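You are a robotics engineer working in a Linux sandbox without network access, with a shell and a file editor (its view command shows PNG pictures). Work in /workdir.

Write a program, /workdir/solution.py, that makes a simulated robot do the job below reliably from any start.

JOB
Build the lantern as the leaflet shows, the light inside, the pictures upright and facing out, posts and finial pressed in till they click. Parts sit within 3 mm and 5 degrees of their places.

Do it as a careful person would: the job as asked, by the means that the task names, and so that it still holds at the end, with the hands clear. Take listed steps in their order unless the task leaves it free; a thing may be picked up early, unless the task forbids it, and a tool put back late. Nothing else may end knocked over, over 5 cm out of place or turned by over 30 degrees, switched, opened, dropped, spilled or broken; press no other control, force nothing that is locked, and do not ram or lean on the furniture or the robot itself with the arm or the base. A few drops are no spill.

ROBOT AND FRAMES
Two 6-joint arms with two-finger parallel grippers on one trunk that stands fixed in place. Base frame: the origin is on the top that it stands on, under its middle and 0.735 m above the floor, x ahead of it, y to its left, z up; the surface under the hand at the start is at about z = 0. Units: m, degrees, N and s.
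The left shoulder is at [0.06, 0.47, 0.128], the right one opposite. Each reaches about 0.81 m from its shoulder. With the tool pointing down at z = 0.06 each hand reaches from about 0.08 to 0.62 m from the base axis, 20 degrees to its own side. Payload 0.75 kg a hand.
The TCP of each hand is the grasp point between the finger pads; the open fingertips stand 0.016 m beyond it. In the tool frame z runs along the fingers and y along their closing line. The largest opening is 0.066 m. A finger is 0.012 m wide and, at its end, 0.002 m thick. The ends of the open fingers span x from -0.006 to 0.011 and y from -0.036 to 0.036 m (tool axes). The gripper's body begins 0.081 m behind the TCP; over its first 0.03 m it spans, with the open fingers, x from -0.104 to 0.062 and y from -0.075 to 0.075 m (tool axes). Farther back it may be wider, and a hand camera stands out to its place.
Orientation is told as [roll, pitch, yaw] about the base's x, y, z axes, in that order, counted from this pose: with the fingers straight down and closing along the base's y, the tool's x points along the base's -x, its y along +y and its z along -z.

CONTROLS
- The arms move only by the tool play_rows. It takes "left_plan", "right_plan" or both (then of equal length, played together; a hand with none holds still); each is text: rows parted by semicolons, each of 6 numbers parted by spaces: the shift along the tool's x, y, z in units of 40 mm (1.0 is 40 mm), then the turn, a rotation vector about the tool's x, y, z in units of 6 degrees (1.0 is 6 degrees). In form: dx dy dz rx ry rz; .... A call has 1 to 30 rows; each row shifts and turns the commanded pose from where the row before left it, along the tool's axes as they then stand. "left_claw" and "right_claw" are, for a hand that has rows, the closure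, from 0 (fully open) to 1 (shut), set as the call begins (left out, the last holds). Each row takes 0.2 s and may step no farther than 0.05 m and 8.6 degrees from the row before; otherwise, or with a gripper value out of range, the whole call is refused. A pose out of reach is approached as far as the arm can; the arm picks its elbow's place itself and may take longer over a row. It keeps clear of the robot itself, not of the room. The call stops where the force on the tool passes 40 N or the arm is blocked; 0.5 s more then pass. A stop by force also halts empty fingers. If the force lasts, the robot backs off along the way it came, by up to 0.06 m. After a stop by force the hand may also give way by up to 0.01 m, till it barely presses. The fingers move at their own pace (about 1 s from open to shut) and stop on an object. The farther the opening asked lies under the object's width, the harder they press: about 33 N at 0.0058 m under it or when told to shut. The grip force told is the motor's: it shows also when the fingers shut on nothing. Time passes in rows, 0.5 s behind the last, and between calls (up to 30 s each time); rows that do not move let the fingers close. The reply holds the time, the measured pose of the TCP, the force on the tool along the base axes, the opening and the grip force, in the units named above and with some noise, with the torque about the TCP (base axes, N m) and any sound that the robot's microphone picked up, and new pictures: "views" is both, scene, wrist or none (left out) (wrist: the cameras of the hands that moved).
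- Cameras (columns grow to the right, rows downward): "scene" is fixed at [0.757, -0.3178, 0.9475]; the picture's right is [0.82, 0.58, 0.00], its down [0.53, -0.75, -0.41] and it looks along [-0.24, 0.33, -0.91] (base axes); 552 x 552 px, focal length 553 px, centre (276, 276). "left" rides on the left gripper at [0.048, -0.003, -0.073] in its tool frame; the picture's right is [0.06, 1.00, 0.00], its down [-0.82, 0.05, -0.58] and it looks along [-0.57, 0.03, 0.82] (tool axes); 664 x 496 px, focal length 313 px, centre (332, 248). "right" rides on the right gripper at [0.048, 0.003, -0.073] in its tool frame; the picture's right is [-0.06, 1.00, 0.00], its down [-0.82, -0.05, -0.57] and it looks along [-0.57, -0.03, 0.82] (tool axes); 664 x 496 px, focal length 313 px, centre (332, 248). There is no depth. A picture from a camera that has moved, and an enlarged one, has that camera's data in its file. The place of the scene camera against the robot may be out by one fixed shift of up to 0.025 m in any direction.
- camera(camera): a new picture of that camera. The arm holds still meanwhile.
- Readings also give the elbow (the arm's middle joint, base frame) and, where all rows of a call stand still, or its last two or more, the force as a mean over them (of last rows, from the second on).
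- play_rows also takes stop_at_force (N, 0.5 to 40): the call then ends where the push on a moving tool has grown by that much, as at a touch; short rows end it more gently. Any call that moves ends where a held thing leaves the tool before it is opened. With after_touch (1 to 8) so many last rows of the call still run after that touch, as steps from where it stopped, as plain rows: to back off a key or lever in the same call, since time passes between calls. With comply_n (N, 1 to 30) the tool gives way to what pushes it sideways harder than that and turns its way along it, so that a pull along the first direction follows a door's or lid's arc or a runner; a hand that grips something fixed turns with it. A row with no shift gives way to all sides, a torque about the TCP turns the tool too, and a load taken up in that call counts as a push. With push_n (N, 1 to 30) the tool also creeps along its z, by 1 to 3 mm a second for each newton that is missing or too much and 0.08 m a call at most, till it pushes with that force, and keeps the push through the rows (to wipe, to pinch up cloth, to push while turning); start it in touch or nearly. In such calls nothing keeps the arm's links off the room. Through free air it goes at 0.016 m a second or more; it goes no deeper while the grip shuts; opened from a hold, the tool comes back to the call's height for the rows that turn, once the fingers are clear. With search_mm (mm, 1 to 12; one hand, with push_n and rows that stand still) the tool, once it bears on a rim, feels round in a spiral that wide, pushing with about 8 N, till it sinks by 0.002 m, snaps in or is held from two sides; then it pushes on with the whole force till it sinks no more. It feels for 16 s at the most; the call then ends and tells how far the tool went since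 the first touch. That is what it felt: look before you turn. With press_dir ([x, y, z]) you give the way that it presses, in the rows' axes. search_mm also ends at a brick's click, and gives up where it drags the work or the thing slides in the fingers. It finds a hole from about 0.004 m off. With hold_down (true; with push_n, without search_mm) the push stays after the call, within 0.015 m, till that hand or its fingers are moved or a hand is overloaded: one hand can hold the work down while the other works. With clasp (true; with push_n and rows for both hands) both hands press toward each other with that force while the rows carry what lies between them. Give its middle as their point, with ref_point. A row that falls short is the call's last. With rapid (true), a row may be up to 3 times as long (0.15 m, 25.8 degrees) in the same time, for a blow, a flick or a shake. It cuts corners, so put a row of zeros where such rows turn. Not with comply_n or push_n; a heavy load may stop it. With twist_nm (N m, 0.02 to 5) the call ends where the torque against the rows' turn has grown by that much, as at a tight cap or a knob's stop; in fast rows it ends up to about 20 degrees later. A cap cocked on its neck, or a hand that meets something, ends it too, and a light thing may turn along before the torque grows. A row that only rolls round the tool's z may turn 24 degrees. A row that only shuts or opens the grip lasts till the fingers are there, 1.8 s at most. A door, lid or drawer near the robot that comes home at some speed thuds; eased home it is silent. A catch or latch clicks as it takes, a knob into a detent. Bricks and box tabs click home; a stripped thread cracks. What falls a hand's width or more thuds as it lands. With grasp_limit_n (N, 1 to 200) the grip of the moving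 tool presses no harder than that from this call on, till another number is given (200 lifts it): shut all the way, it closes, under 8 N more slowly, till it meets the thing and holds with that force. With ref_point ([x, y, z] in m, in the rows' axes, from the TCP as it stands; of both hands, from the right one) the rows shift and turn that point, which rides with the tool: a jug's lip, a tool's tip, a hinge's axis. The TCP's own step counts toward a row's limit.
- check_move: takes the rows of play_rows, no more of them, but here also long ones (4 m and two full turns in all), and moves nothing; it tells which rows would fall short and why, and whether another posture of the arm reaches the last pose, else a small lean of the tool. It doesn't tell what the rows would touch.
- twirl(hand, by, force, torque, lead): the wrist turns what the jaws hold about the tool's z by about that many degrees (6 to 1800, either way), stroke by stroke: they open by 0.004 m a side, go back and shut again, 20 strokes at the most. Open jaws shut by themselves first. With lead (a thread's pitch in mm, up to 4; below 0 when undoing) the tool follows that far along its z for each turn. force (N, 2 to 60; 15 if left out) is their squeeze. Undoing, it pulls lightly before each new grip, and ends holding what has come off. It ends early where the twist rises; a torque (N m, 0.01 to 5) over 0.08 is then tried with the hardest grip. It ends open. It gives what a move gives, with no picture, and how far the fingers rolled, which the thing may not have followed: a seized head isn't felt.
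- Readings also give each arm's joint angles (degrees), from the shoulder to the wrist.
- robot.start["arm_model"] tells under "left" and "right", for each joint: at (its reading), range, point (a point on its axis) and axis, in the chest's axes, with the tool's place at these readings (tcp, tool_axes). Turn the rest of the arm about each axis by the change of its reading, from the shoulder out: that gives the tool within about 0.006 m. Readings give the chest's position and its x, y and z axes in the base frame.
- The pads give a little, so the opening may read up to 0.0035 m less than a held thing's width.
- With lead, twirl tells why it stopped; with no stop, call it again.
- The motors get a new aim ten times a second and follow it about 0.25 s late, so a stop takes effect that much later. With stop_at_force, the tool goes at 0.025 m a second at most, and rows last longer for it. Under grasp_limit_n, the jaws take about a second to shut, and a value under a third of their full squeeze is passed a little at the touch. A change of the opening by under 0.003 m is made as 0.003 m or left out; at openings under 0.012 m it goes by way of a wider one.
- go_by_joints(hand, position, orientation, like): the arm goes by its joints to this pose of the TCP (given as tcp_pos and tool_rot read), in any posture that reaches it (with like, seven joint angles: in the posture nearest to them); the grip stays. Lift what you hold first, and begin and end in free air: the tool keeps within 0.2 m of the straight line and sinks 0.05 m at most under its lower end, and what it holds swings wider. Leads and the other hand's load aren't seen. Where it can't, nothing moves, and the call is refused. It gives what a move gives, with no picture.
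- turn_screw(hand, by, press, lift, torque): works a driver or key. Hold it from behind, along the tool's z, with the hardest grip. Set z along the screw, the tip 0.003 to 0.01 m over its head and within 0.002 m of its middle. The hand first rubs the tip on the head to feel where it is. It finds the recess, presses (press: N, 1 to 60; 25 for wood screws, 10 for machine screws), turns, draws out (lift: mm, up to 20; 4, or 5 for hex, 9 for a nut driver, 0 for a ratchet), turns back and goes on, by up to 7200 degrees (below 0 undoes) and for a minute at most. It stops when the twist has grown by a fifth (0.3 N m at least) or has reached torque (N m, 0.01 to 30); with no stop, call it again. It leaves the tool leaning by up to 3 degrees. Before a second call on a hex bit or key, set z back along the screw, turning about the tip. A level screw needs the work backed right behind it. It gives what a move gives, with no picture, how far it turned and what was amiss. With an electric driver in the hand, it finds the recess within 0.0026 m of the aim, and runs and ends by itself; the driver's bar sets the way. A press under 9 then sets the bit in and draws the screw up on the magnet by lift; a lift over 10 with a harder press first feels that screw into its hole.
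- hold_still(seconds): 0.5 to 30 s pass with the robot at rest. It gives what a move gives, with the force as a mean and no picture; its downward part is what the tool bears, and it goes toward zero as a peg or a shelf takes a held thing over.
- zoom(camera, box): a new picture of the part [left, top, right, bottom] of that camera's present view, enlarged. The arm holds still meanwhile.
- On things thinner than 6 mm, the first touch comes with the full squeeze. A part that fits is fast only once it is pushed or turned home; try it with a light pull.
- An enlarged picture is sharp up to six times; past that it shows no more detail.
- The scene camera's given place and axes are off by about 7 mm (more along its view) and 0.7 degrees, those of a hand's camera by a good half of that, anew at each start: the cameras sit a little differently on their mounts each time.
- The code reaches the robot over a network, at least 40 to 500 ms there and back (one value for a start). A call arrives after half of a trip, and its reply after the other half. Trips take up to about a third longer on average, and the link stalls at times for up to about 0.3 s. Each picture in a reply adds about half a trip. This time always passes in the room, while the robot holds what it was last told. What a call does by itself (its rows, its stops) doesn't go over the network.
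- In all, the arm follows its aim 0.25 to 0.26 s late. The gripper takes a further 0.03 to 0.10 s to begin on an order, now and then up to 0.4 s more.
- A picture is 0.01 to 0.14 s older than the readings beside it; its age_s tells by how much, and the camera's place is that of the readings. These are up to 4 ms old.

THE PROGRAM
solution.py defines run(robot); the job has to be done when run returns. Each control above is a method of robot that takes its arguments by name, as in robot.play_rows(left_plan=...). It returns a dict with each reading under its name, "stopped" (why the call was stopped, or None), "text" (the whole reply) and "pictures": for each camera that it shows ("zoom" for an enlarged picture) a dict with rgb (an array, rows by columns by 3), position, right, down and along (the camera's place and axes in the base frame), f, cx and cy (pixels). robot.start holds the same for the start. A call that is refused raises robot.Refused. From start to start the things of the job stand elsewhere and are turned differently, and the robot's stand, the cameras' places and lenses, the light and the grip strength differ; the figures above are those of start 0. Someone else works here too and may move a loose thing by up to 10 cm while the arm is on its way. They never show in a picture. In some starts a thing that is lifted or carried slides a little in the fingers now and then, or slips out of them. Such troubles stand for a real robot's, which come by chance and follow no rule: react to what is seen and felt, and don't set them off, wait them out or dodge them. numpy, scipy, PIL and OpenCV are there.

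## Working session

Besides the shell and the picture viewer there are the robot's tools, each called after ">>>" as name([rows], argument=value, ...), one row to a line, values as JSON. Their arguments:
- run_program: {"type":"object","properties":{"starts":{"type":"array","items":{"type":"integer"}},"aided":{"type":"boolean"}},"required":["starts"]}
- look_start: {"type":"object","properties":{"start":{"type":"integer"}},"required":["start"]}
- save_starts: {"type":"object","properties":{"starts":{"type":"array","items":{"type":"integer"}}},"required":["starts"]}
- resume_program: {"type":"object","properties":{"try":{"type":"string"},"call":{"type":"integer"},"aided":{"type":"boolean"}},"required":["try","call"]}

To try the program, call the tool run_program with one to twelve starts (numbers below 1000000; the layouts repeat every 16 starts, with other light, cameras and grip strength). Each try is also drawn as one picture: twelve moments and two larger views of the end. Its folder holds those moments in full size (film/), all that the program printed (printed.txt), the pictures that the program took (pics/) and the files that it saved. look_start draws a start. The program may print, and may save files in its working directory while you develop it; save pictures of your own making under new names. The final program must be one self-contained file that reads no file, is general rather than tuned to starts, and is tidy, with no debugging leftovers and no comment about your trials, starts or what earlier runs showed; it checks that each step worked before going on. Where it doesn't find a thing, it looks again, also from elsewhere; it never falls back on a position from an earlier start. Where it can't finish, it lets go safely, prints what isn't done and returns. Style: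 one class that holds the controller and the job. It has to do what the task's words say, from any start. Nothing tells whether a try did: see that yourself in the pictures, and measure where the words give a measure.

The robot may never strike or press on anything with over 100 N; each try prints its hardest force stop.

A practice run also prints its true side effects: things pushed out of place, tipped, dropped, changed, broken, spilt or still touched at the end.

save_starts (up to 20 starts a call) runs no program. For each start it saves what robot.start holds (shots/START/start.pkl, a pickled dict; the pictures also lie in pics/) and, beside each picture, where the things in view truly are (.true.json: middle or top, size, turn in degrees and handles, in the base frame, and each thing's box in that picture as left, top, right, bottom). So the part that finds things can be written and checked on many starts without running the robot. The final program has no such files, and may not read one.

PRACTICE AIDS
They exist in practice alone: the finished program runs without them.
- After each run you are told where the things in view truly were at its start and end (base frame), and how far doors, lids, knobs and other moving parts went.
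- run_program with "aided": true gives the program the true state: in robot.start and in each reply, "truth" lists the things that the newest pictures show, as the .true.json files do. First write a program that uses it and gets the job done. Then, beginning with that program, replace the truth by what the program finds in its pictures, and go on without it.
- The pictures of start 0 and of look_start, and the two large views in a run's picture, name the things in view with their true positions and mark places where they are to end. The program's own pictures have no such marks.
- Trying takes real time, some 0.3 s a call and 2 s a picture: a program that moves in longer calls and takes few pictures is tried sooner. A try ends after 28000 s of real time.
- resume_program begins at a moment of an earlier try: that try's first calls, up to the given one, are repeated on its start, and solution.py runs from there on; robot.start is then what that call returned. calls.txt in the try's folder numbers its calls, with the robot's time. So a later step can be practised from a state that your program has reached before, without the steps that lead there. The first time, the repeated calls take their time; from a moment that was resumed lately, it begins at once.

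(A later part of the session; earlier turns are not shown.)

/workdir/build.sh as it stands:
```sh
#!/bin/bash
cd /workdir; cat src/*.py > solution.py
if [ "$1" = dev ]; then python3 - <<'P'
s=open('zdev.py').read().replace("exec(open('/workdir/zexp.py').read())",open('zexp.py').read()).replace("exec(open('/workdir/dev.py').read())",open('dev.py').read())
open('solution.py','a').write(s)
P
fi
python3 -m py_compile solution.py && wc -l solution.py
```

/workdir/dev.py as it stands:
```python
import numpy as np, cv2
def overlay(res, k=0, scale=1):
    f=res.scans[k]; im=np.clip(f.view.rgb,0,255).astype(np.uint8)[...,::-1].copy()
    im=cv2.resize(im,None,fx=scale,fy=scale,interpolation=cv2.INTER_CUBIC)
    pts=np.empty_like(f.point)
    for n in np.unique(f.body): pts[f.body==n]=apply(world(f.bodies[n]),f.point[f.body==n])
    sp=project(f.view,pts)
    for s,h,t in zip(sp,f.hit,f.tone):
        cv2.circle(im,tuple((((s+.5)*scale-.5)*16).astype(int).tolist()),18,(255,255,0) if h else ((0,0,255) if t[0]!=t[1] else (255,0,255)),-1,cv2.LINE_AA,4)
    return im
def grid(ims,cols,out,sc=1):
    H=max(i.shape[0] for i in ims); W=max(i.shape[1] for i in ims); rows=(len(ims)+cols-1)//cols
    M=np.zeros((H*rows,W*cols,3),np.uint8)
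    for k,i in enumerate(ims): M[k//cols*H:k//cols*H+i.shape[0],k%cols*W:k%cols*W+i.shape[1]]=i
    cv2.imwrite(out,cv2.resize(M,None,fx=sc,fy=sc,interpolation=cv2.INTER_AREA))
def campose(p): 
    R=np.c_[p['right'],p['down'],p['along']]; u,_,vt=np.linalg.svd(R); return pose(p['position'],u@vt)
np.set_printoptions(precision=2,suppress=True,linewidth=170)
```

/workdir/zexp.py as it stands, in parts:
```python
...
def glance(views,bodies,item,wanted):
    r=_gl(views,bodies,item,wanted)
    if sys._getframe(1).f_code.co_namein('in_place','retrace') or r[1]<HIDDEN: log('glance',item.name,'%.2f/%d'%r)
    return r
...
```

>>> run_program(starts=[81,84,85,86,87,88,89,90,91,92,94,95])

```text
start 81: the program ran to its end; ended at 42 s after 26 calls; force stops 0; side effects: none; picture: runs/032_start81/film.png
truly, at the start (base frame, m): light puck middle [0.647, 0.041, 0.017], turned 152.0 degrees; picture panel middle [0.557, 0.008, 0.051], turned 90.0 degrees; picture panel middle [0.557, 0.11, 0.051], turned 90.0 degrees; picture panel middle [0.472, 0.008, 0.051], turned 90.0 degrees; picture panel middle [0.472, 0.11, 0.051], turned 90.0 degrees; lantern roof middle [0.38, -0.315, 0.03], turned 90.0 degrees; corner post middle [0.555, -0.245, 0.061], turned 90.0 degrees; corner post middle [0.555, -0.315, 0.061], turned 90.0 degrees; corner post middle [0.477, -0.245, 0.061], turned 90.0 degrees; corner post middle [0.477, -0.315, 0.061], turned 90.0 degrees; finial middle [0.431, -0.218, 0.02], turned -33.0 degrees; leaflet middle [0.186, -0.109, 0.133], turned 91.0 degrees; lantern base middle [0.47, -0.12, 0.02], turned 90.0 degrees; lantern kit board middle [0.47, -0.12, 0.013], turned 90.0 degrees
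truly, at the end (base frame, m): light puck middle [0.647, 0.041, 0.017], turned 152.0 degrees; picture panel middle [0.557, 0.008, 0.051], turned 90.0 degrees; picture panel middle [0.557, 0.11, 0.051], turned 90.0 degrees; picture panel middle [0.472, 0.008, 0.051], turned 90.0 degrees; picture panel middle [0.472, 0.11, 0.051], turned 90.0 degrees; lantern roof middle [0.38, -0.315, 0.03], turned 90.0 degrees; corner post middle [0.555, -0.245, 0.061], turned 90.0 degrees; corner post middle [0.555, -0.315, 0.061], turned 90.0 degrees; corner post middle [0.477, -0.245, 0.061], turned 90.0 degrees; corner post middle [0.477, -0.315, 0.061], turned 90.0 degrees; finial middle [0.431, -0.218, 0.02], turned -33.0 degrees; lantern base middle [0.47, -0.12, 0.02], turned 90.0 degrees; lantern kit board middle [0.47, -0.12, 0.013], turned 90.0 degrees; leaflet middle [0.186, -0.109, 0.133], turned 91.0 degrees
AttributeError: 'code' object has no attribute 'co_namein'. Did you mean: 'co_name'?
real 67 s, cpu 17 s

start 84: the program ran to its end; ended at 34 s after 24 calls; force stops 0; side effects: none; picture: runs/032_start84/film.png
truly, at the start (base frame, m): light puck middle [0.595, 0.002, 0.028], turned -98.0 degrees; picture panel middle [0.557, 0.108, 0.051], turned 90.0 degrees; picture panel middle [0.557, 0.21, 0.051], turned 90.0 degrees; picture panel middle [0.472, 0.108, 0.051], turned 90.0 degrees; picture panel middle [0.472, 0.21, 0.051], turned 90.0 degrees; lantern roof middle [0.452, -0.312, 0.03], turned -33.0 degrees; corner post middle [0.555, -0.145, 0.061], turned 90.0 degrees; corner post middle [0.555, -0.215, 0.061], turned 90.0 degrees; corner post middle [0.477, -0.145, 0.061], turned 90.0 degrees; corner post middle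 [0.477, -0.215, 0.061], turned 90.0 degrees; finial middle [0.39, -0.06, 0.02], turned -25.0 degrees; leaflet middle [0.194, -0.047, 0.133], turned 86.0 degrees; lantern base middle [0.47, -0.02, 0.02], turned 90.0 degrees; lantern kit board middle [0.47, -0.02, 0.013], turned 90.0 degrees
truly, at the end (base frame, m): light puck middle [0.595, 0.002, 0.028], turned -98.0 degrees; picture panel middle [0.557, 0.108, 0.051], turned 90.0 degrees; picture panel middle [0.557, 0.21, 0.051], turned 90.0 degrees; picture panel middle [0.472, 0.108, 0.051], turned 90.0 degrees; picture panel middle [0.472, 0.21, 0.051], turned 90.0 degrees; lantern roof middle [0.452, -0.312, 0.03], turned -33.0 degrees; corner post middle [0.555, -0.145, 0.061], turned 90.0 degrees; corner post middle [0.555, -0.215, 0.061], turned 90.0 degrees; corner post middle [0.477, -0.145, 0.061], turned 90.0 degrees; corner post middle [0.477, -0.215, 0.061], turned 90.0 degrees; finial middle [0.39, -0.06, 0.02], turned -25.0 degrees; lantern base middle [0.47, -0.02, 0.02], turned 90.0 degrees; lantern kit board middle [0.47, -0.02, 0.013], turned 90.0 degrees; leaflet middle [0.194, -0.047, 0.133], turned 86.0 degrees
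AttributeError: 'code' object has no attribute 'co_namein'. Did you mean: 'co_name'?
real 58 s, cpu 12 s

start 85: the program ran to its end; ended at 36 s after 23 calls; force stops 0; side effects: none; picture: runs/032_start85/film.png
truly, at the start (base frame, m): light puck middle [0.333, -0.216, 0.028], turned -173.0 degrees; picture panel middle [0.557, 0.008, 0.051], turned 90.0 degrees; picture panel middle [0.557, 0.11, 0.051], turned 90.0 degrees; picture panel middle [0.472, 0.008, 0.051], turned 90.0 degrees; picture panel middle [0.472, 0.11, 0.051], turned 90.0 degrees; lantern roof middle [0.38, -0.315, 0.03], turned 90.0 degrees; corner post middle [0.555, -0.245, 0.061], turned 90.0 degrees; corner post middle [0.555, -0.315, 0.061], turned 90.0 degrees; corner post middle [0.477, -0.245, 0.061], turned 90.0 degrees; corner post middle [0.477, -0.315, 0.061], turned 90.0 degrees; finial middle [0.322, 0.038, 0.02], turned 127.0 degrees
truly, at the end (base frame, m): light puck middle [0.333, -0.216, 0.028], turned -173.0 degrees; picture panel middle [0.557, 0.008, 0.051], turned 90.0 degrees; picture panel middle [0.557, 0.11, 0.051], turned 90.0 degrees; picture panel middle [0.472, 0.008, 0.051], turned 90.0 degrees; picture panel middle [0.472, 0.11, 0.051], turned 90.0 degrees; lantern roof middle [0.38, -0.315, 0.03], turned 90.0 degrees; corner post middle [0.555, -0.245, 0.061], turned 90.0 degrees; corner post middle [0.555, -0.315, 0.061], turned 90.0 degrees; corner post middle [0.477, -0.245, 0.061], turned 90.0 degrees; corner post middle [0.477, -0.315, 0.061], turned 90.0 degrees; finial middle [0.322, 0.038, 0.02], turned 127.0 degrees; lantern base middle [0.47, -0.12, 0.02], turned 90.0 degrees; lantern kit board middle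 [0.47, -0.12, 0.013], turned 90.0 degrees; leaflet middle [0.174, -0.099, 0.133], turned 89.0 degrees
AttributeError: 'code' object has no attribute 'co_namein'. Did you mean: 'co_name'?
real 48 s, cpu 8 s

start 86: the program ran to its end; ended at 31 s after 23 calls; force stops 0; side effects: none; picture: runs/032_start86/film.png
truly, at the start (base frame, m): light puck middle [0.538, -0.259, 0.028], turned -43.0 degrees; picture panel middle [0.557, 0.158, 0.051], turned 90.0 degrees; picture panel middle [0.557, 0.26, 0.051], turned 90.0 degrees; picture panel middle [0.472, 0.158, 0.051], turned 90.0 degrees; picture panel middle [0.472, 0.26, 0.051], turned 90.0 degrees; lantern roof middle [0.373, -0.098, 0.03], turned -95.0 degrees; corner post middle [0.555, -0.095, 0.061], turned 90.0 degrees; corner post middle [0.555, -0.165, 0.061], turned 90.0 degrees; corner post middle [0.477, -0.095, 0.061], turned 90.0 degrees; corner post middle [0.477, -0.165, 0.061], turned 90.0 degrees; finial middle [0.601, 0.217, 0.02], turned 65.0 degrees; lantern base middle [0.47, 0.03, 0.02], turned 90.0 degrees; lantern kit board middle [0.47, 0.03, 0.013], turned 90.0 degrees; leaflet middle [0.177, 0.01, 0.133], turned 88.0 degrees
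truly, at the end (base frame, m): light puck middle [0.538, -0.259, 0.028], turned -43.0 degrees; picture panel middle [0.557, 0.158, 0.051], turned 90.0 degrees; picture panel middle [0.557, 0.26, 0.051], turned 90.0 degrees; picture panel middle [0.472, 0.158, 0.051], turned 90.0 degrees; picture panel middle [0.472, 0.26, 0.051], turned 90.0 degrees; lantern roof middle [0.373, -0.098, 0.03], turned -95.0 degrees; corner post middle [0.555, -0.095, 0.061], turned 90.0 degrees; corner post middle [0.555, -0.165, 0.061], turned 90.0 degrees; corner post middle [0.477, -0.095, 0.061], turned 90.0 degrees; corner post middle [0.477, -0.165, 0.061], turned 90.0 degrees; finial middle [0.601, 0.217, 0.02], turned 65.0 degrees; lantern base middle [0.47, 0.03, 0.02], turned 90.0 degrees; lantern kit board middle [0.47, 0.03, 0.013], turned 90.0 degrees; leaflet middle [0.177, 0.01, 0.133], turned 88.0 degrees
AttributeError: 'code' object has no attribute 'co_namein'. Did you mean: 'co_name'?
real 49 s, cpu 8 s

start 87: the program ran to its end; ended at 29 s after 23 calls; force stops 0; side effects: none; picture: runs/032_start87/film.png
truly, at the start (base frame, m): light puck middle [0.638, -0.24, 0.023], turned -171.0 degrees; picture panel middle [0.557, 0.058, 0.051], turned 90.0 degrees; picture panel middle [0.557, 0.16, 0.051], turned 90.0 degrees; picture panel middle [0.472, 0.058, 0.051], turned 90.0 degrees; picture panel middle [0.472, 0.16, 0.051], turned 90.0 degrees; lantern roof middle [0.376, -0.231, 0.03], turned 75.0 degrees; corner post middle [0.555, -0.195, 0.061], turned 90.0 degrees; corner post middle [0.555, -0.265, 0.061], turned 90.0 degrees; corner post middle [0.477, -0.195, 0.061], turned 90.0 degrees; corner post middle [0.477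, -0.265, 0.061], turned 90.0 degrees; finial middle [0.462, 0.254, 0.009], turned 36.0 degrees
truly, at the end (base frame, m): light puck middle [0.638, -0.24, 0.023], turned -171.0 degrees; picture panel middle [0.557, 0.058, 0.051], turned 90.0 degrees; picture panel middle [0.557, 0.16, 0.051], turned 90.0 degrees; picture panel middle [0.472, 0.058, 0.051], turned 90.0 degrees; picture panel middle [0.472, 0.16, 0.051], turned 90.0 degrees; lantern roof middle [0.376, -0.231, 0.03], turned 75.0 degrees; corner post middle [0.555, -0.195, 0.061], turned 90.0 degrees; corner post middle [0.555, -0.265, 0.061], turned 90.0 degrees; corner post middle [0.477, -0.195, 0.061], turned 90.0 degrees; corner post middle [0.477, -0.265, 0.061], turned 90.0 degrees; finial middle [0.462, 0.254, 0.009], turned 36.0 degrees; lantern base middle [0.47, -0.07, 0.02], turned 90.0 degrees; lantern kit board middle [0.47, -0.07, 0.013], turned 90.0 degrees; leaflet middle [0.185, -0.066, 0.133], turned 86.0 degrees
AttributeError: 'code' object has no attribute 'co_namein'. Did you mean: 'co_name'?
real 48 s, cpu 7 s

start 88: the program ran to its end; ended at 33 s after 24 calls; force stops 0; side effects: none; picture: runs/032_start88/film.png
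truly, at the start (base frame, m): light puck middle [0.522, -0.355, 0.028], turned -38.0 degrees; picture panel middle [0.557, 0.058, 0.051], turned 90.0 degrees; picture panel middle [0.557, 0.16, 0.051], turned 90.0 degrees; picture panel middle [0.472, 0.058, 0.051], turned 90.0 degrees; picture panel middle [0.472, 0.16, 0.051], turned 90.0 degrees; lantern roof middle [0.38, -0.265, 0.03], turned 90.0 degrees; corner post middle [0.555, -0.195, 0.061], turned 90.0 degrees; corner post middle [0.555, -0.265, 0.061], turned 90.0 degrees; corner post middle [0.477, -0.195, 0.061], turned 90.0 degrees; corner post middle [0.477, -0.265, 0.061], turned 90.0 degrees; finial middle [0.421, -0.149, 0.02], turned -98.0 degrees; leaflet middle [0.162, -0.059, 0.133], turned 89.0 degrees; lantern base middle [0.47, -0.07, 0.02], turned 90.0 degrees; lantern kit board middle [0.47, -0.07, 0.013], turned 90.0 degrees
truly, at the end (base frame, m): light puck middle [0.522, -0.355, 0.028], turned -38.0 degrees; picture panel middle [0.557, 0.058, 0.051], turned 90.0 degrees; picture panel middle [0.557, 0.16, 0.051], turned 90.0 degrees; picture panel middle [0.472, 0.058, 0.051], turned 90.0 degrees; picture panel middle [0.472, 0.16, 0.051], turned 90.0 degrees; lantern roof middle [0.38, -0.265, 0.03], turned 90.0 degrees; corner post middle [0.555, -0.195, 0.061], turned 90.0 degrees; corner post middle [0.555, -0.265, 0.061], turned 90.0 degrees; corner post middle [0.477, -0.195, 0.061], turned 90.0 degrees; corner post middle [0.477, -0.265, 0.061], turned 90.0 degrees; finial middle [0.421, -0.149, 0.02], turned -98.0 degrees; lantern base middle [0.47, -0.07, 0.02], turned 90.0 degrees; lantern kit board middle [0.47, -0.07, 0.013], turned 90.0 degrees; leaflet middle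 [0.162, -0.059, 0.133], turned 89.0 degrees
AttributeError: 'code' object has no attribute 'co_namein'. Did you mean: 'co_name'?
real 59 s, cpu 13 s

start 89: the program ran to its end; ended at 30 s after 23 calls; force stops 0; side effects: none; picture: runs/032_start89/film.png
truly, at the start (base frame, m): light puck middle [0.359, 0.003, 0.028], turned 102.0 degrees; picture panel middle [0.557, 0.058, 0.051], turned 90.0 degrees; picture panel middle [0.557, 0.16, 0.051], turned 90.0 degrees; picture panel middle [0.472, 0.058, 0.051], turned 90.0 degrees; picture panel middle [0.472, 0.16, 0.051], turned 90.0 degrees; lantern roof middle [0.543, -0.346, 0.03], turned 2.0 degrees; corner post middle [0.555, -0.195, 0.061], turned 90.0 degrees; corner post middle [0.555, -0.265, 0.061], turned 90.0 degrees; corner post middle [0.477, -0.195, 0.061], turned 90.0 degrees; corner post middle [0.477, -0.265, 0.061], turned 90.0 degrees; finial middle [0.652, 0.122, 0.009], turned 174.0 degrees; leaflet middle [0.194, -0.042, 0.133], turned 88.0 degrees; lantern base middle [0.47, -0.07, 0.02], turned 90.0 degrees; lantern kit board middle [0.47, -0.07, 0.013], turned 90.0 degrees
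truly, at the end (base frame, m): light puck middle [0.359, 0.003, 0.028], turned 102.0 degrees; picture panel middle [0.557, 0.058, 0.051], turned 90.0 degrees; picture panel middle [0.557, 0.16, 0.051], turned 90.0 degrees; picture panel middle [0.472, 0.058, 0.051], turned 90.0 degrees; picture panel middle [0.472, 0.16, 0.051], turned 90.0 degrees; lantern roof middle [0.543, -0.346, 0.03], turned 2.0 degrees; corner post middle [0.555, -0.195, 0.061], turned 90.0 degrees; corner post middle [0.555, -0.265, 0.061], turned 90.0 degrees; corner post middle [0.477, -0.195, 0.061], turned 90.0 degrees; corner post middle [0.477, -0.265, 0.061], turned 90.0 degrees; finial middle [0.652, 0.122, 0.009], turned 174.0 degrees; lantern base middle [0.47, -0.07, 0.02], turned 90.0 degrees; lantern kit board middle [0.47, -0.07, 0.013], turned 90.0 degrees; leaflet middle [0.194, -0.042, 0.133], turned 88.0 degrees
AttributeError: 'code' object has no attribute 'co_namein'. Did you mean: 'co_name'?
real 41 s, cpu 6 s

start 90: the program ran to its end; ended at 38 s after 23 calls; force stops 0; side effects: none; picture: runs/032_start90/film.png
truly, at the start (base frame, m): light puck middle [0.356, -0.009, 0.028], turned -139.0 degrees; picture panel middle [0.557, 0.058, 0.051], turned 90.0 degrees; picture panel middle [0.557, 0.16, 0.051], turned 90.0 degrees; picture panel middle [0.472, 0.058, 0.051], turned 90.0 degrees; picture panel middle [0.472, 0.16, 0.051], turned 90.0 degrees; lantern roof middle [0.469, -0.359, 0.03], turned 172.0 degrees; corner post middle [0.555, -0.195, 0.061], turned 90.0 degrees; corner post middle [0.555, -0.265, 0.061], turned 90.0 degrees; corner post middle [0.477, -0.195, 0.061], turned 90.0 degrees; corner post middle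 [0.477, -0.265, 0.061], turned 90.0 degrees; finial middle [0.641, -0.054, 0.009], turned 120.0 degrees; leaflet middle [0.179, -0.045, 0.133], turned 89.0 degrees; lantern base middle [0.47, -0.07, 0.02], turned 90.0 degrees; lantern kit board middle [0.47, -0.07, 0.013], turned 90.0 degrees
truly, at the end (base frame, m): light puck middle [0.356, -0.009, 0.028], turned -139.0 degrees; picture panel middle [0.557, 0.058, 0.051], turned 90.0 degrees; picture panel middle [0.557, 0.16, 0.051], turned 90.0 degrees; picture panel middle [0.472, 0.058, 0.051], turned 90.0 degrees; picture panel middle [0.472, 0.16, 0.051], turned 90.0 degrees; lantern roof middle [0.469, -0.359, 0.03], turned 172.0 degrees; corner post middle [0.555, -0.195, 0.061], turned 90.0 degrees; corner post middle [0.555, -0.265, 0.061], turned 90.0 degrees; corner post middle [0.477, -0.195, 0.061], turned 90.0 degrees; corner post middle [0.477, -0.265, 0.061], turned 90.0 degrees; finial middle [0.641, -0.054, 0.009], turned 120.0 degrees; lantern base middle [0.47, -0.07, 0.02], turned 90.0 degrees; lantern kit board middle [0.47, -0.07, 0.013], turned 90.0 degrees; leaflet middle [0.179, -0.045, 0.133], turned 89.0 degrees
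AttributeError: 'code' object has no attribute 'co_namein'. Did you mean: 'co_name'?
real 51 s, cpu 7 s

start 91: the program ran to its end; ended at 40 s after 24 calls; force stops 0; side effects: none; picture: runs/032_start91/film.png
truly, at the start (base frame, m): light puck middle [0.606, 0.1, 0.028], turned -15.0 degrees; picture panel middle [0.557, 0.108, 0.051], turned 90.0 degrees; picture panel middle [0.557, 0.21, 0.051], turned 90.0 degrees; picture panel middle [0.472, 0.108, 0.051], turned 90.0 degrees; picture panel middle [0.472, 0.21, 0.051], turned 90.0 degrees; lantern roof middle [0.388, -0.181, 0.03], turned -72.0 degrees; corner post middle [0.555, -0.145, 0.061], turned 90.0 degrees; corner post middle [0.555, -0.215, 0.061], turned 90.0 degrees; corner post middle [0.477, -0.145, 0.061], turned 90.0 degrees; corner post middle [0.477, -0.215, 0.061], turned 90.0 degrees; finial middle [0.393, 0.262, 0.02], turned -65.0 degrees; lantern base middle [0.47, -0.02, 0.02], turned 90.0 degrees; lantern kit board middle [0.47, -0.02, 0.013], turned 90.0 degrees; leaflet middle [0.165, -0.039, 0.133], turned 93.0 degrees
truly, at the end (base frame, m): light puck middle [0.606, 0.1, 0.028], turned -15.0 degrees; picture panel middle [0.557, 0.108, 0.051], turned 90.0 degrees; picture panel middle [0.557, 0.21, 0.051], turned 90.0 degrees; picture panel middle [0.472, 0.108, 0.051], turned 90.0 degrees; picture panel middle [0.472, 0.21, 0.051], turned 90.0 degrees; lantern roof middle [0.388, -0.181, 0.03], turned -72.0 degrees; corner post middle [0.555, -0.145, 0.061], turned 90.0 degrees; corner post middle [0.555, -0.215, 0.061], turned 90.0 degrees; corner post middle [0.477, -0.145, 0.061], turned 90.0 degrees; corner post middle [0.477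, -0.215, 0.061], turned 90.0 degrees; finial middle [0.393, 0.262, 0.02], turned -65.0 degrees; lantern base middle [0.47, -0.02, 0.02], turned 90.0 degrees; lantern kit board middle [0.47, -0.02, 0.013], turned 90.0 degrees; leaflet middle [0.165, -0.039, 0.133], turned 93.0 degrees
AttributeError: 'code' object has no attribute 'co_namein'. Did you mean: 'co_name'?
real 49 s, cpu 8 s

start 92: the program ran to its end; ended at 36 s after 24 calls; force stops 0; side effects: none; picture: runs/032_start92/film.png
truly, at the start (base frame, m): light puck middle [0.376, 0.109, 0.028], turned -75.0 degrees; picture panel middle [0.557, 0.058, 0.051], turned 90.0 degrees; picture panel middle [0.557, 0.16, 0.051], turned 90.0 degrees; picture panel middle [0.472, 0.058, 0.051], turned 90.0 degrees; picture panel middle [0.472, 0.16, 0.051], turned 90.0 degrees; lantern roof middle [0.479, -0.364, 0.03], turned -70.0 degrees; corner post middle [0.555, -0.195, 0.061], turned 90.0 degrees; corner post middle [0.555, -0.265, 0.061], turned 90.0 degrees; corner post middle [0.477, -0.195, 0.061], turned 90.0 degrees; corner post middle [0.477, -0.265, 0.061], turned 90.0 degrees; finial middle [0.609, 0.111, 0.02], turned -106.0 degrees; leaflet middle [0.187, -0.064, 0.133], turned 93.0 degrees; lantern base middle [0.47, -0.07, 0.02], turned 90.0 degrees; lantern kit board middle [0.47, -0.07, 0.013], turned 90.0 degrees
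truly, at the end (base frame, m): light puck middle [0.376, 0.109, 0.028], turned -75.0 degrees; picture panel middle [0.557, 0.058, 0.051], turned 90.0 degrees; picture panel middle [0.557, 0.16, 0.051], turned 90.0 degrees; picture panel middle [0.472, 0.058, 0.051], turned 90.0 degrees; picture panel middle [0.472, 0.16, 0.051], turned 90.0 degrees; lantern roof middle [0.479, -0.364, 0.03], turned -70.0 degrees; corner post middle [0.555, -0.195, 0.061], turned 90.0 degrees; corner post middle [0.555, -0.265, 0.061], turned 90.0 degrees; corner post middle [0.477, -0.195, 0.061], turned 90.0 degrees; corner post middle [0.477, -0.265, 0.061], turned 90.0 degrees; finial middle [0.609, 0.111, 0.02], turned -106.0 degrees; lantern base middle [0.47, -0.07, 0.02], turned 90.0 degrees; lantern kit board middle [0.47, -0.07, 0.013], turned 90.0 degrees; leaflet middle [0.187, -0.064, 0.133], turned 93.0 degrees
AttributeError: 'code' object has no attribute 'co_namein'. Did you mean: 'co_name'?
real 60 s, cpu 10 s

start 94: the program ran to its end; ended at 34 s after 25 calls; force stops 0; side effects: none; picture: runs/032_start94/film.png
truly, at the start (base frame, m): light puck middle [0.399, 0.12, 0.028], turned -9.0 degrees; picture panel middle [0.557, 0.058, 0.051], turned 90.0 degrees; picture panel middle [0.557, 0.16, 0.051], turned 90.0 degrees; picture panel middle [0.472, 0.058, 0.051], turned 90.0 degrees; picture panel middle [0.472, 0.16, 0.051], turned 90.0 degrees; lantern roof middle [0.362, -0.251, 0.03], turned 1.0 degrees; corner post middle [0.555, -0.195, 0.061], turned 90.0 degrees; corner post middle [0.555, -0.265, 0.061], turned 90.0 degrees; corner post middle [0.477, -0.195, 0.061], turned 90.0 degrees; corner post middle [0.477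, -0.265, 0.061], turned 90.0 degrees; finial middle [0.505, 0.242, 0.011], turned 94.0 degrees; leaflet middle [0.187, -0.071, 0.133], turned 87.0 degrees; lantern base middle [0.47, -0.07, 0.02], turned 90.0 degrees; lantern kit board middle [0.47, -0.07, 0.013], turned 90.0 degrees
truly, at the end (base frame, m): light puck middle [0.399, 0.12, 0.028], turned -9.0 degrees; picture panel middle [0.557, 0.058, 0.051], turned 90.0 degrees; picture panel middle [0.557, 0.16, 0.051], turned 90.0 degrees; picture panel middle [0.472, 0.058, 0.051], turned 90.0 degrees; picture panel middle [0.472, 0.16, 0.051], turned 90.0 degrees; lantern roof middle [0.362, -0.251, 0.03], turned 1.0 degrees; corner post middle [0.555, -0.195, 0.061], turned 90.0 degrees; corner post middle [0.555, -0.265, 0.061], turned 90.0 degrees; corner post middle [0.477, -0.195, 0.061], turned 90.0 degrees; corner post middle [0.477, -0.265, 0.061], turned 90.0 degrees; finial middle [0.505, 0.242, 0.011], turned 94.0 degrees; lantern base middle [0.47, -0.07, 0.02], turned 90.0 degrees; lantern kit board middle [0.47, -0.07, 0.013], turned 90.0 degrees; leaflet middle [0.187, -0.071, 0.133], turned 87.0 degrees
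AttributeError: 'code' object has no attribute 'co_namein'. Did you mean: 'co_name'?
real 59 s, cpu 11 s

start 95: the program ran to its end; ended at 41 s after 23 calls; force stops 0; side effects: none; picture: runs/032_start95/film.png
truly, at the start (base frame, m): light puck middle [0.631, -0.028, 0.024], turned -178.0 degrees; picture panel middle [0.557, 0.058, 0.051], turned 90.0 degrees; picture panel middle [0.557, 0.16, 0.051], turned 90.0 degrees; picture panel middle [0.472, 0.058, 0.051], turned 90.0 degrees; picture panel middle [0.472, 0.16, 0.051], turned 90.0 degrees; lantern roof middle [0.522, -0.352, 0.03], turned -16.0 degrees; corner post middle [0.555, -0.195, 0.061], turned 90.0 degrees; corner post middle [0.555, -0.265, 0.061], turned 90.0 degrees; corner post middle [0.477, -0.195, 0.061], turned 90.0 degrees; corner post middle [0.477, -0.265, 0.061], turned 90.0 degrees; finial middle [0.561, 0.225, 0.02], turned -155.0 degrees; leaflet middle [0.178, -0.08, 0.133], turned 95.0 degrees; lantern base middle [0.47, -0.07, 0.02], turned 90.0 degrees; lantern kit board middle [0.47, -0.07, 0.013], turned 90.0 degrees
truly, at the end (base frame, m): light puck middle [0.631, -0.028, 0.024], turned -178.0 degrees; picture panel middle [0.557, 0.058, 0.051], turned 90.0 degrees; picture panel middle [0.557, 0.16, 0.051], turned 90.0 degrees; picture panel middle [0.472, 0.058, 0.051], turned 90.0 degrees; picture panel middle [0.472, 0.16, 0.051], turned 90.0 degrees; lantern roof middle [0.522, -0.352, 0.03], turned -16.0 degrees; corner post middle [0.555, -0.195, 0.061], turned 90.0 degrees; corner post middle [0.555, -0.265, 0.061], turned 90.0 degrees; corner post middle [0.477, -0.195, 0.061], turned 90.0 degrees; corner post middle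 [0.477, -0.265, 0.061], turned 90.0 degrees; finial middle [0.561, 0.225, 0.02], turned -155.0 degrees; lantern base middle [0.47, -0.07, 0.02], turned 90.0 degrees; lantern kit board middle [0.47, -0.07, 0.013], turned 90.0 degrees; leaflet middle [0.178, -0.08, 0.133], turned 95.0 degrees
AttributeError: 'code' object has no attribute 'co_namein'. Did you mean: 'co_name'?
real 50 s, cpu 8 s
```

```bash
cd /workdir && sed -i "s/co_namein(/co_name in (/" zexp_full.py zexp_drop.py && grep -n "co_name in" zexp_drop.py && cp zexp_drop.py zexp.py && ./build.sh dev && cp zexp_full.py zexp.py && python3 -m pyflakes solution.py 2>/dev/null | head
```

```text
17:    if sys._getframe(1).f_code.co_name in ('in_place','retrace') or r[1]<HIDDEN: log('glance',item.name,'%.2f/%d'%r)
27:    if sys._getframe(2).f_code.co_name in('fetch','keep_in_reach'): log('  plan',part.name,r and '%s %.1f %s'%(r.arm.name,r.cost,'' if r.then is None else 'relay'))
2229 solution.py
```

>>> run_program(starts=[81,84,85,86,87,88,89,90,91,92,94,95])

```text
start 81: the program ran to its end; ended at 1344 s after 812 calls; force stops 0; side effects: none; picture: runs/033_start81/film.png
truly, at the start (base frame, m): light puck middle [0.647, 0.041, 0.017], turned 152.0 degrees; picture panel middle [0.557, 0.008, 0.051], turned 90.0 degrees; picture panel middle [0.557, 0.11, 0.051], turned 90.0 degrees; picture panel middle [0.472, 0.008, 0.051], turned 90.0 degrees; picture panel middle [0.472, 0.11, 0.051], turned 90.0 degrees; lantern roof middle [0.38, -0.315, 0.03], turned 90.0 degrees; corner post middle [0.555, -0.245, 0.061], turned 90.0 degrees; corner post middle [0.555, -0.315, 0.061], turned 90.0 degrees; corner post middle [0.477, -0.245, 0.061], turned 90.0 degrees; corner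 post middle [0.477, -0.315, 0.061], turned 90.0 degrees; finial middle [0.431, -0.218, 0.02], turned -33.0 degrees; leaflet middle [0.186, -0.109, 0.133], turned 91.0 degrees; lantern base middle [0.47, -0.12, 0.02], turned 90.0 degrees; lantern kit board middle [0.47, -0.12, 0.013], turned 90.0 degrees
truly, at the end (base frame, m): picture panel middle [0.461, -0.165, 0.069], turned 1.0 degrees; picture panel middle [0.423, -0.128, 0.069], turned -89.0 degrees; picture panel middle [0.46, -0.089, 0.069], turned -179.0 degrees; picture panel middle [0.499, -0.127, 0.069], turned 91.0 degrees; lantern roof middle [0.46, -0.127, 0.128], turned -89.0 degrees; corner post middle [0.5, -0.164, 0.068], turned 91.0 degrees; corner post middle [0.424, -0.165, 0.068], turned 91.0 degrees; corner post middle [0.499, -0.088, 0.068], turned 91.0 degrees; corner post middle [0.423, -0.089, 0.068], turned 1.0 degrees; finial middle [0.46, -0.127, 0.156], turned 81.0 degrees; lantern base middle [0.461, -0.127, 0.02], turned 91.0 degrees; leaflet middle [0.186, -0.109, 0.133], turned 91.0 degrees
Setback: no grip brings the puck to its place.
DROP finial lift
Setback: forced drop.
Setback: the finial is not where it was.
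The lantern is built.
real 2400 s, cpu 339 s

start 84: the program ran to its end; ended at 1102 s after 675 calls; force stops 0; side effects: none; picture: runs/033_start84/film.png
truly, at the start (base frame, m): light puck middle [0.595, 0.002, 0.028], turned -98.0 degrees; picture panel middle [0.557, 0.108, 0.051], turned 90.0 degrees; picture panel middle [0.557, 0.21, 0.051], turned 90.0 degrees; picture panel middle [0.472, 0.108, 0.051], turned 90.0 degrees; picture panel middle [0.472, 0.21, 0.051], turned 90.0 degrees; lantern roof middle [0.452, -0.312, 0.03], turned -33.0 degrees; corner post middle [0.555, -0.145, 0.061], turned 90.0 degrees; corner post middle [0.555, -0.215, 0.061], turned 90.0 degrees; corner post middle [0.477, -0.145, 0.061], turned 90.0 degrees; corner post middle [0.477, -0.215, 0.061], turned 90.0 degrees; finial middle [0.39, -0.06, 0.02], turned -25.0 degrees; leaflet middle [0.194, -0.047, 0.133], turned 86.0 degrees; lantern base middle [0.47, -0.02, 0.02], turned 90.0 degrees; lantern kit board middle [0.47, -0.02, 0.013], turned 90.0 degrees
truly, at the end (base frame, m): picture panel middle [0.465, 0.015, 0.069], turned -179.0 degrees; picture panel middle [0.504, -0.022, 0.069], turned 91.0 degrees; picture panel middle [0.467, -0.06, 0.069], turned 1.0 degrees; lantern roof middle [0.466, -0.023, 0.128], turned 91.0 degrees; corner post middle [0.505, -0.06, 0.068], turned 91.0 degrees; corner post middle [0.429, -0.061, 0.068], turned 91.0 degrees; corner post middle [0.504, 0.016, 0.068], turned -179.0 degrees; corner post middle [0.428, 0.015, 0.068], turned 91.0 degrees; finial middle [0.466, -0.023, 0.156], turned -129.0 degrees
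truly, parts that move: flat order box right side turns from 90 (shut) to 0 (open) degrees: 0 at the start, 0 to 0 on the way, 0 at the end
Setback: the puck is not where it was.
DROP post lift
Setback: forced drop.
The lantern is built.
real 2032 s, cpu 294 s

start 85: the program ran to its end; ended at 1171 s after 658 calls; force stops 0; side effects: none; picture: runs/033_start85/film.png
truly, at the start (base frame, m): light puck middle [0.333, -0.216, 0.028], turned -173.0 degrees; picture panel middle [0.557, 0.008, 0.051], turned 90.0 degrees; picture panel middle [0.557, 0.11, 0.051], turned 90.0 degrees; picture panel middle [0.472, 0.008, 0.051], turned 90.0 degrees; picture panel middle [0.472, 0.11, 0.051], turned 90.0 degrees; lantern roof middle [0.38, -0.315, 0.03], turned 90.0 degrees; corner post middle [0.555, -0.245, 0.061], turned 90.0 degrees; corner post middle [0.555, -0.315, 0.061], turned 90.0 degrees; corner post middle [0.477, -0.245, 0.061], turned 90.0 degrees; corner post middle [0.477, -0.315, 0.061], turned 90.0 degrees; finial middle [0.322, 0.038, 0.02], turned 127.0 degrees
truly, at the end (base frame, m): picture panel middle [0.464, -0.162, 0.069], turned 1.0 degrees; picture panel middle [0.461, -0.086, 0.069], turned -179.0 degrees; picture panel middle [0.5, -0.124, 0.069], turned 91.0 degrees; lantern roof middle [0.462, -0.125, 0.128], turned -89.0 degrees; corner post middle [0.425, -0.163, 0.068], turned 91.0 degrees; corner post middle [0.424, -0.087, 0.068], turned -179.0 degrees; corner post middle [0.5, -0.085, 0.068], turned 1.0 degrees; corner post middle [0.501, -0.161, 0.068], turned -89.0 degrees; finial middle [0.462, -0.125, 0.156], turned 102.0 degrees; lantern base middle [0.462, -0.124, 0.02], turned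 91.0 degrees; lantern kit board middle [0.47, -0.12, 0.013], turned 90.0 degrees; leaflet middle [0.174, -0.099, 0.133], turned 89.0 degrees
DROP post over
Setback: forced drop.
The lantern is built.
real 2075 s, cpu 255 s

start 86: the program ran to its end; ended at 1094 s after 645 calls; force stops 0; side effects: none; picture: runs/033_start86/film.png
truly, at the start (base frame, m): light puck middle [0.538, -0.259, 0.028], turned -43.0 degrees; picture panel middle [0.557, 0.158, 0.051], turned 90.0 degrees; picture panel middle [0.557, 0.26, 0.051], turned 90.0 degrees; picture panel middle [0.472, 0.158, 0.051], turned 90.0 degrees; picture panel middle [0.472, 0.26, 0.051], turned 90.0 degrees; lantern roof middle [0.373, -0.098, 0.03], turned -95.0 degrees; corner post middle [0.555, -0.095, 0.061], turned 90.0 degrees; corner post middle [0.555, -0.165, 0.061], turned 90.0 degrees; corner post middle [0.477, -0.095, 0.061], turned 90.0 degrees; corner post middle [0.477, -0.165, 0.061], turned 90.0 degrees; finial middle [0.601, 0.217, 0.02], turned 65.0 degrees; lantern base middle [0.47, 0.03, 0.02], turned 90.0 degrees; lantern kit board middle [0.47, 0.03, 0.013], turned 90.0 degrees; leaflet middle [0.177, 0.01, 0.133], turned 88.0 degrees
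truly, at the end (base frame, m): picture panel middle [0.503, 0.026, 0.069], turned 90.0 degrees; lantern roof middle [0.465, 0.026, 0.128], turned -180.0 degrees; corner post middle [0.427, 0.063, 0.068], turned 180.0 degrees; corner post middle [0.427, -0.013, 0.068], turned 180.0 degrees; corner post middle [0.503, 0.064, 0.068], turned 180.0 degrees; corner post middle [0.504, -0.012, 0.068], turned 91.0 degrees; finial middle [0.465, 0.026, 0.156], turned 87.0 degrees
DROP puck over
Setback: forced drop.
The lantern is built.
real 1947 s, cpu 234 s

start 87: the program ran to its end; ended at 1055 s after 659 calls; force stops 0; side effects: none; picture: runs/033_start87/film.png
truly, at the start (base frame, m): light puck middle [0.638, -0.24, 0.023], turned -171.0 degrees; picture panel middle [0.557, 0.058, 0.051], turned 90.0 degrees; picture panel middle [0.557, 0.16, 0.051], turned 90.0 degrees; picture panel middle [0.472, 0.058, 0.051], turned 90.0 degrees; picture panel middle [0.472, 0.16, 0.051], turned 90.0 degrees; lantern roof middle [0.376, -0.231, 0.03], turned 75.0 degrees; corner post middle [0.555, -0.195, 0.061], turned 90.0 degrees; corner post middle [0.555, -0.265, 0.061], turned 90.0 degrees; corner post middle [0.477, -0.195, 0.061], turned 90.0 degrees; corner post middle [0.477, -0.265, 0.061], turned 90.0 degrees; finial middle [0.462, 0.254, 0.009], turned 36.0 degrees
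truly, at the end (base frame, m): picture panel middle [0.508, -0.066, 0.069], turned 91.0 degrees; picture panel middle [0.47, -0.028, 0.069], turned -179.0 degrees; lantern roof middle [0.47, -0.066, 0.128], turned -89.0 degrees; corner post middle [0.432, -0.028, 0.068], turned -180.0 degrees; corner post middle [0.432, -0.104, 0.068], turned 91.0 degrees; corner post middle [0.508, -0.028, 0.068], turned 1.0 degrees; corner post middle [0.508, -0.103, 0.068], turned -179.0 degrees; finial middle [0.47, -0.066, 0.156], turned -144.0 degrees
DROP roof over
Setback: forced drop.
Setback: the roof does not sit in its place.
The lantern is built.
real 1846 s, cpu 226 s

start 88: the program ran to its end; ended at 1114 s after 690 calls; force stops 0; side effects: none; picture: runs/033_start88/film.png
truly, at the start (base frame, m): light puck middle [0.522, -0.355, 0.028], turned -38.0 degrees; picture panel middle [0.557, 0.058, 0.051], turned 90.0 degrees; picture panel middle [0.557, 0.16, 0.051], turned 90.0 degrees; picture panel middle [0.472, 0.058, 0.051], turned 90.0 degrees; picture panel middle [0.472, 0.16, 0.051], turned 90.0 degrees; lantern roof middle [0.38, -0.265, 0.03], turned 90.0 degrees; corner post middle [0.555, -0.195, 0.061], turned 90.0 degrees; corner post middle [0.555, -0.265, 0.061], turned 90.0 degrees; corner post middle [0.477, -0.195, 0.061], turned 90.0 degrees; corner post middle [0.477, -0.265, 0.061], turned 90.0 degrees; finial middle [0.421, -0.149, 0.02], turned -98.0 degrees; leaflet middle [0.162, -0.059, 0.133], turned 89.0 degrees; lantern base middle [0.47, -0.07, 0.02], turned 90.0 degrees; lantern kit board middle [0.47, -0.07, 0.013], turned 90.0 degrees
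truly, at the end (base frame, m): picture panel middle [0.465, -0.039, 0.069], turned -179.0 degrees; picture panel middle [0.428, -0.078, 0.069], turned -88.0 degrees; picture panel middle [0.504, -0.076, 0.069], turned 92.0 degrees; lantern roof middle [0.466, -0.078, 0.128], turned -88.0 degrees; corner post middle [0.505, -0.114, 0.068], turned 92.0 degrees; corner post middle [0.429, -0.116, 0.068], turned 92.0 degrees; corner post middle [0.503, -0.038, 0.068], turned 1.0 degrees; corner post middle [0.427, -0.04, 0.068], turned -89.0 degrees; finial middle [0.466, -0.078, 0.156], turned -158.0 degrees
DROP panel lift
Setback: forced drop.
Setback: the base is not where it was.
The lantern is built.
real 2114 s, cpu 314 s

start 89: the program ran to its end; ended at 1245 s after 734 calls; force stops 0; side effects: none; picture: runs/033_start89/film.png
truly, at the start (base frame, m): light puck middle [0.359, 0.003, 0.028], turned 102.0 degrees; picture panel middle [0.557, 0.058, 0.051], turned 90.0 degrees; picture panel middle [0.557, 0.16, 0.051], turned 90.0 degrees; picture panel middle [0.472, 0.058, 0.051], turned 90.0 degrees; picture panel middle [0.472, 0.16, 0.051], turned 90.0 degrees; lantern roof middle [0.543, -0.346, 0.03], turned 2.0 degrees; corner post middle [0.555, -0.195, 0.061], turned 90.0 degrees; corner post middle [0.555, -0.265, 0.061], turned 90.0 degrees; corner post middle [0.477, -0.195, 0.061], turned 90.0 degrees; corner post middle [0.477, -0.265, 0.061], turned 90.0 degrees; finial middle [0.652, 0.122, 0.009], turned 174.0 degrees; leaflet middle [0.194, -0.042, 0.133], turned 88.0 degrees; lantern base middle [0.47, -0.07, 0.02], turned 90.0 degrees; lantern kit board middle [0.47, -0.07, 0.013], turned 90.0 degrees
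truly, at the end (base frame, m): picture panel middle [0.469, -0.108, 0.069], turned 1.0 degrees; picture panel middle [0.467, -0.033, 0.069], turned -179.0 degrees; picture panel middle [0.506, -0.069, 0.069], turned 91.0 degrees; lantern roof middle [0.469, -0.071, 0.128], turned 91.0 degrees; corner post middle [0.507, -0.108, 0.068], turned 92.0 degrees; corner post middle [0.431, -0.11, 0.068], turned 91.0 degrees; corner post middle [0.505, -0.032, 0.068], turned 2.0 degrees; corner post middle [0.429, -0.034, 0.068], turned -89.0 degrees; finial middle [0.469, -0.071, 0.156], turned -175.0 degrees
Setback: the puck caught on the rim.
DROP finial over
Setback: forced drop.
The lantern is built.
real 2245 s, cpu 322 s

start 90: the program ran to its end; ended at 1982 s after 766 calls; force stops 0; side effects: none; picture: runs/033_start90/film.png
truly, at the start (base frame, m): light puck middle [0.356, -0.009, 0.028], turned -139.0 degrees; picture panel middle [0.557, 0.058, 0.051], turned 90.0 degrees; picture panel middle [0.557, 0.16, 0.051], turned 90.0 degrees; picture panel middle [0.472, 0.058, 0.051], turned 90.0 degrees; picture panel middle [0.472, 0.16, 0.051], turned 90.0 degrees; lantern roof middle [0.469, -0.359, 0.03], turned 172.0 degrees; corner post middle [0.555, -0.195, 0.061], turned 90.0 degrees; corner post middle [0.555, -0.265, 0.061], turned 90.0 degrees; corner post middle [0.477, -0.195, 0.061], turned 90.0 degrees; corner post middle [0.477, -0.265, 0.061], turned 90.0 degrees; finial middle [0.641, -0.054, 0.009], turned 120.0 degrees; leaflet middle [0.179, -0.045, 0.133], turned 89.0 degrees; lantern base middle [0.47, -0.07, 0.02], turned 90.0 degrees; lantern kit board middle [0.47, -0.07, 0.013], turned 90.0 degrees
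truly, at the end (base frame, m): light puck middle [0.471, -0.069, 0.036], turned -90.0 degrees; picture panel middle [0.558, 0.058, 0.051], turned 90.0 degrees; picture panel middle [0.558, 0.16, 0.051], turned 90.0 degrees; picture panel middle [0.475, -0.109, 0.137], turned 1.0 degrees; picture panel middle [0.433, -0.068, 0.069], turned -90.0 degrees; lantern roof middle [0.469, -0.359, 0.03], turned 172.0 degrees; corner post middle [0.509, -0.107, 0.068], turned 90.0 degrees; corner post middle [0.433, -0.107, 0.068], turned 90.0 degrees; corner post middle [0.509, -0.031, 0.068], turned 1.0 degrees; corner post middle [0.433, -0.031, 0.068], turned -180.0 degrees; finial middle [0.641, -0.054, 0.009], turned 120.0 degrees
DROP panel over
Setback: forced drop.
Setback: the panel is not to be found.
Setback: the panel is not to be found.
Setback: the panel is not to be found.
Setback: the panel is not to be found.
Setback: the panel is not to be found.
Setback: the fingers missed the panel.
Setback: the panel is not to be found.
Giving up: the panel could not be put in.
Not done: 3 x panel not in place, 1 x roof not in place, 1 x finial not in place.
real 2876 s, cpu 696 s

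start 91: the program ran to its end; ended at 816 s after 384 calls; force stops 0; side effects: none; picture: runs/033_start91/film.png
truly, at the start (base frame, m): light puck middle [0.606, 0.1, 0.028], turned -15.0 degrees; picture panel middle [0.557, 0.108, 0.051], turned 90.0 degrees; picture panel middle [0.557, 0.21, 0.051], turned 90.0 degrees; picture panel middle [0.472, 0.108, 0.051], turned 90.0 degrees; picture panel middle [0.472, 0.21, 0.051], turned 90.0 degrees; lantern roof middle [0.388, -0.181, 0.03], turned -72.0 degrees; corner post middle [0.555, -0.145, 0.061], turned 90.0 degrees; corner post middle [0.555, -0.215, 0.061], turned 90.0 degrees; corner post middle [0.477, -0.145, 0.061], turned 90.0 degrees; corner post middle [0.477, -0.215, 0.061], turned 90.0 degrees; finial middle [0.393, 0.262, 0.02], turned -65.0 degrees; lantern base middle [0.47, -0.02, 0.02], turned 90.0 degrees; lantern kit board middle [0.47, -0.02, 0.013], turned 90.0 degrees; leaflet middle [0.165, -0.039, 0.133], turned 93.0 degrees
truly, at the end (base frame, m): light puck middle [0.47, -0.023, 0.036], turned -81.0 degrees; picture panel middle [0.557, 0.109, 0.051], turned 90.0 degrees; picture panel middle [0.557, 0.21, 0.051], turned 90.0 degrees; picture panel middle [0.472, 0.108, 0.051], turned 90.0 degrees; picture panel middle [0.472, 0.21, 0.051], turned 90.0 degrees; lantern roof middle [0.388, -0.181, 0.03], turned -72.0 degrees; corner post middle [0.567, -0.083, 0.019], turned -148.0 degrees; corner post middle [0.555, -0.215, 0.061], turned 90.0 degrees; corner post middle [0.508, 0.015, 0.068], turned 90.0 degrees; corner post middle [0.477, -0.215, 0.061], turned 90.0 degrees; finial middle [0.393, 0.262, 0.02], turned -65.0 degrees
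Setback: no grip brings the puck to its place.
DROP post mid
Setback: forced drop.
Setback: no grip brings the post to its place.
Setback: no grip brings the post to its place.
Setback: no grip brings the post to its place.
Setback: the post does not sit in its place.
Setback: no grip brings the post to its place.
Setback: no grip brings the post to its place.
Setback: no grip brings the post to its place.
Giving up: the post could not be put in.
Not done: 3 x post not in place, 4 x panel not in place, 1 x roof not in place, 1 x finial not in place.
real 1373 s, cpu 231 s

start 92: the program ran to its end; ended at 1298 s after 722 calls; force stops 0; side effects: none; picture: runs/033_start92/film.png
truly, at the start (base frame, m): light puck middle [0.376, 0.109, 0.028], turned -75.0 degrees; picture panel middle [0.557, 0.058, 0.051], turned 90.0 degrees; picture panel middle [0.557, 0.16, 0.051], turned 90.0 degrees; picture panel middle [0.472, 0.058, 0.051], turned 90.0 degrees; picture panel middle [0.472, 0.16, 0.051], turned 90.0 degrees; lantern roof middle [0.479, -0.364, 0.03], turned -70.0 degrees; corner post middle [0.555, -0.195, 0.061], turned 90.0 degrees; corner post middle [0.555, -0.265, 0.061], turned 90.0 degrees; corner post middle [0.477, -0.195, 0.061], turned 90.0 degrees; corner post middle [0.477, -0.265, 0.061], turned 90.0 degrees; finial middle [0.609, 0.111, 0.02], turned -106.0 degrees; leaflet middle [0.187, -0.064, 0.133], turned 93.0 degrees; lantern base middle [0.47, -0.07, 0.02], turned 90.0 degrees; lantern kit board middle [0.47, -0.07, 0.013], turned 90.0 degrees
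truly, at the end (base frame, m): picture panel middle [0.465, -0.034, 0.069], turned -177.0 degrees; picture panel middle [0.504, -0.07, 0.069], turned 93.0 degrees; picture panel middle [0.428, -0.073, 0.069], turned -87.0 degrees; lantern roof middle [0.466, -0.072, 0.128], turned 93.0 degrees; corner post middle [0.426, -0.036, 0.068], turned -177.0 degrees; corner post middle [0.43, -0.112, 0.068], turned 93.0 degrees; corner post middle [0.502, -0.032, 0.068], turned 93.0 degrees; corner post middle [0.506, -0.108, 0.068], turned -177.0 degrees; finial middle [0.466, -0.072, 0.156], turned 65.0 degrees
DROP finial mid
Setback: forced drop.
Setback: no grip brings the finial to its place.
The lantern is built.
real 2291 s, cpu 350 s

start 94: the program ran to its end; ended at 1518 s after 943 calls; force stops 0; side effects: none; picture: runs/033_start94/film.png
truly, at the start (base frame, m): light puck middle [0.399, 0.12, 0.028], turned -9.0 degrees; picture panel middle [0.557, 0.058, 0.051], turned 90.0 degrees; picture panel middle [0.557, 0.16, 0.051], turned 90.0 degrees; picture panel middle [0.472, 0.058, 0.051], turned 90.0 degrees; picture panel middle [0.472, 0.16, 0.051], turned 90.0 degrees; lantern roof middle [0.362, -0.251, 0.03], turned 1.0 degrees; corner post middle [0.555, -0.195, 0.061], turned 90.0 degrees; corner post middle [0.555, -0.265, 0.061], turned 90.0 degrees; corner post middle [0.477, -0.195, 0.061], turned 90.0 degrees; corner post middle [0.477, -0.265, 0.061], turned 90.0 degrees; finial middle [0.505, 0.242, 0.011], turned 94.0 degrees; leaflet middle [0.187, -0.071, 0.133], turned 87.0 degrees; lantern base middle [0.47, -0.07, 0.02], turned 90.0 degrees; lantern kit board middle [0.47, -0.07, 0.013], turned 90.0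 degrees
truly, at the end (base frame, m): light puck middle [0.466, -0.073, 0.036], turned -86.0 degrees; picture panel middle [0.466, -0.111, 0.069], turned 1.0 degrees; picture panel middle [0.428, -0.073, 0.069], turned -89.0 degrees; picture panel middle [0.504, -0.072, 0.069], turned 91.0 degrees; picture panel middle [0.465, -0.035, 0.069], turned -179.0 degrees; lantern roof middle [0.423, -0.205, 0.033], turned -94.0 degrees; corner post middle [0.427, -0.035, 0.068], turned -180.0 degrees; corner post middle [0.428, -0.111, 0.068], turned 91.0 degrees; corner post middle [0.503, -0.034, 0.068], turned 91.0 degrees; corner post middle [0.504, -0.11, 0.068], turned 92.0 degrees; finial middle [0.504, 0.242, 0.011], turned 115.0 degrees
DROP roof mid
Setback: forced drop.
Setback: the base is not where it was.
Setback: the roof is not to be found.
Setback: the roof is not to be found.
Setback: the roof is not to be found.
Setback: the roof is not to be found.
Setback: the roof is not to be found.
Setback: the roof is not to be found.
Giving up: the roof could not be put in.
Not done: 1 x roof not in place, 1 x finial not in place.
real 2398 s, cpu 301 s

start 95: the program ran to its end; ended at 1333 s after 645 calls; force stops 0; side effects: none; picture: runs/033_start95/film.png
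truly, at the start (base frame, m): light puck middle [0.631, -0.028, 0.024], turned -178.0 degrees; picture panel middle [0.557, 0.058, 0.051], turned 90.0 degrees; picture panel middle [0.557, 0.16, 0.051], turned 90.0 degrees; picture panel middle [0.472, 0.058, 0.051], turned 90.0 degrees; picture panel middle [0.472, 0.16, 0.051], turned 90.0 degrees; lantern roof middle [0.522, -0.352, 0.03], turned -16.0 degrees; corner post middle [0.555, -0.195, 0.061], turned 90.0 degrees; corner post middle [0.555, -0.265, 0.061], turned 90.0 degrees; corner post middle [0.477, -0.195, 0.061], turned 90.0 degrees; corner post middle [0.477, -0.265, 0.061], turned 90.0 degrees; finial middle [0.561, 0.225, 0.02], turned -155.0 degrees; leaflet middle [0.178, -0.08, 0.133], turned 95.0 degrees; lantern base middle [0.47, -0.07, 0.02], turned 90.0 degrees; lantern kit board middle [0.47, -0.07, 0.013], turned 90.0 degrees
truly, at the end (base frame, m): picture panel middle [0.469, -0.035, 0.069], turned 179.0 degrees; picture panel middle [0.506, -0.073, 0.069], turned 89.0 degrees; lantern roof middle [0.468, -0.073, 0.128], turned 89.0 degrees; corner post middle [0.505, -0.111, 0.068], turned 90.0 degrees; corner post middle [0.429, -0.11, 0.068], turned 89.0 degrees; corner post middle [0.506, -0.035, 0.068], turned 89.0 degrees; corner post middle [0.43, -0.034, 0.068], turned -90.0 degrees; finial middle [0.468, -0.073, 0.156], turned 87.0 degrees
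DROP puck mid
Setback: forced drop.
Setback: no grip brings the finial to its place.
The lantern is built.
real 2205 s, cpu 251 s
```

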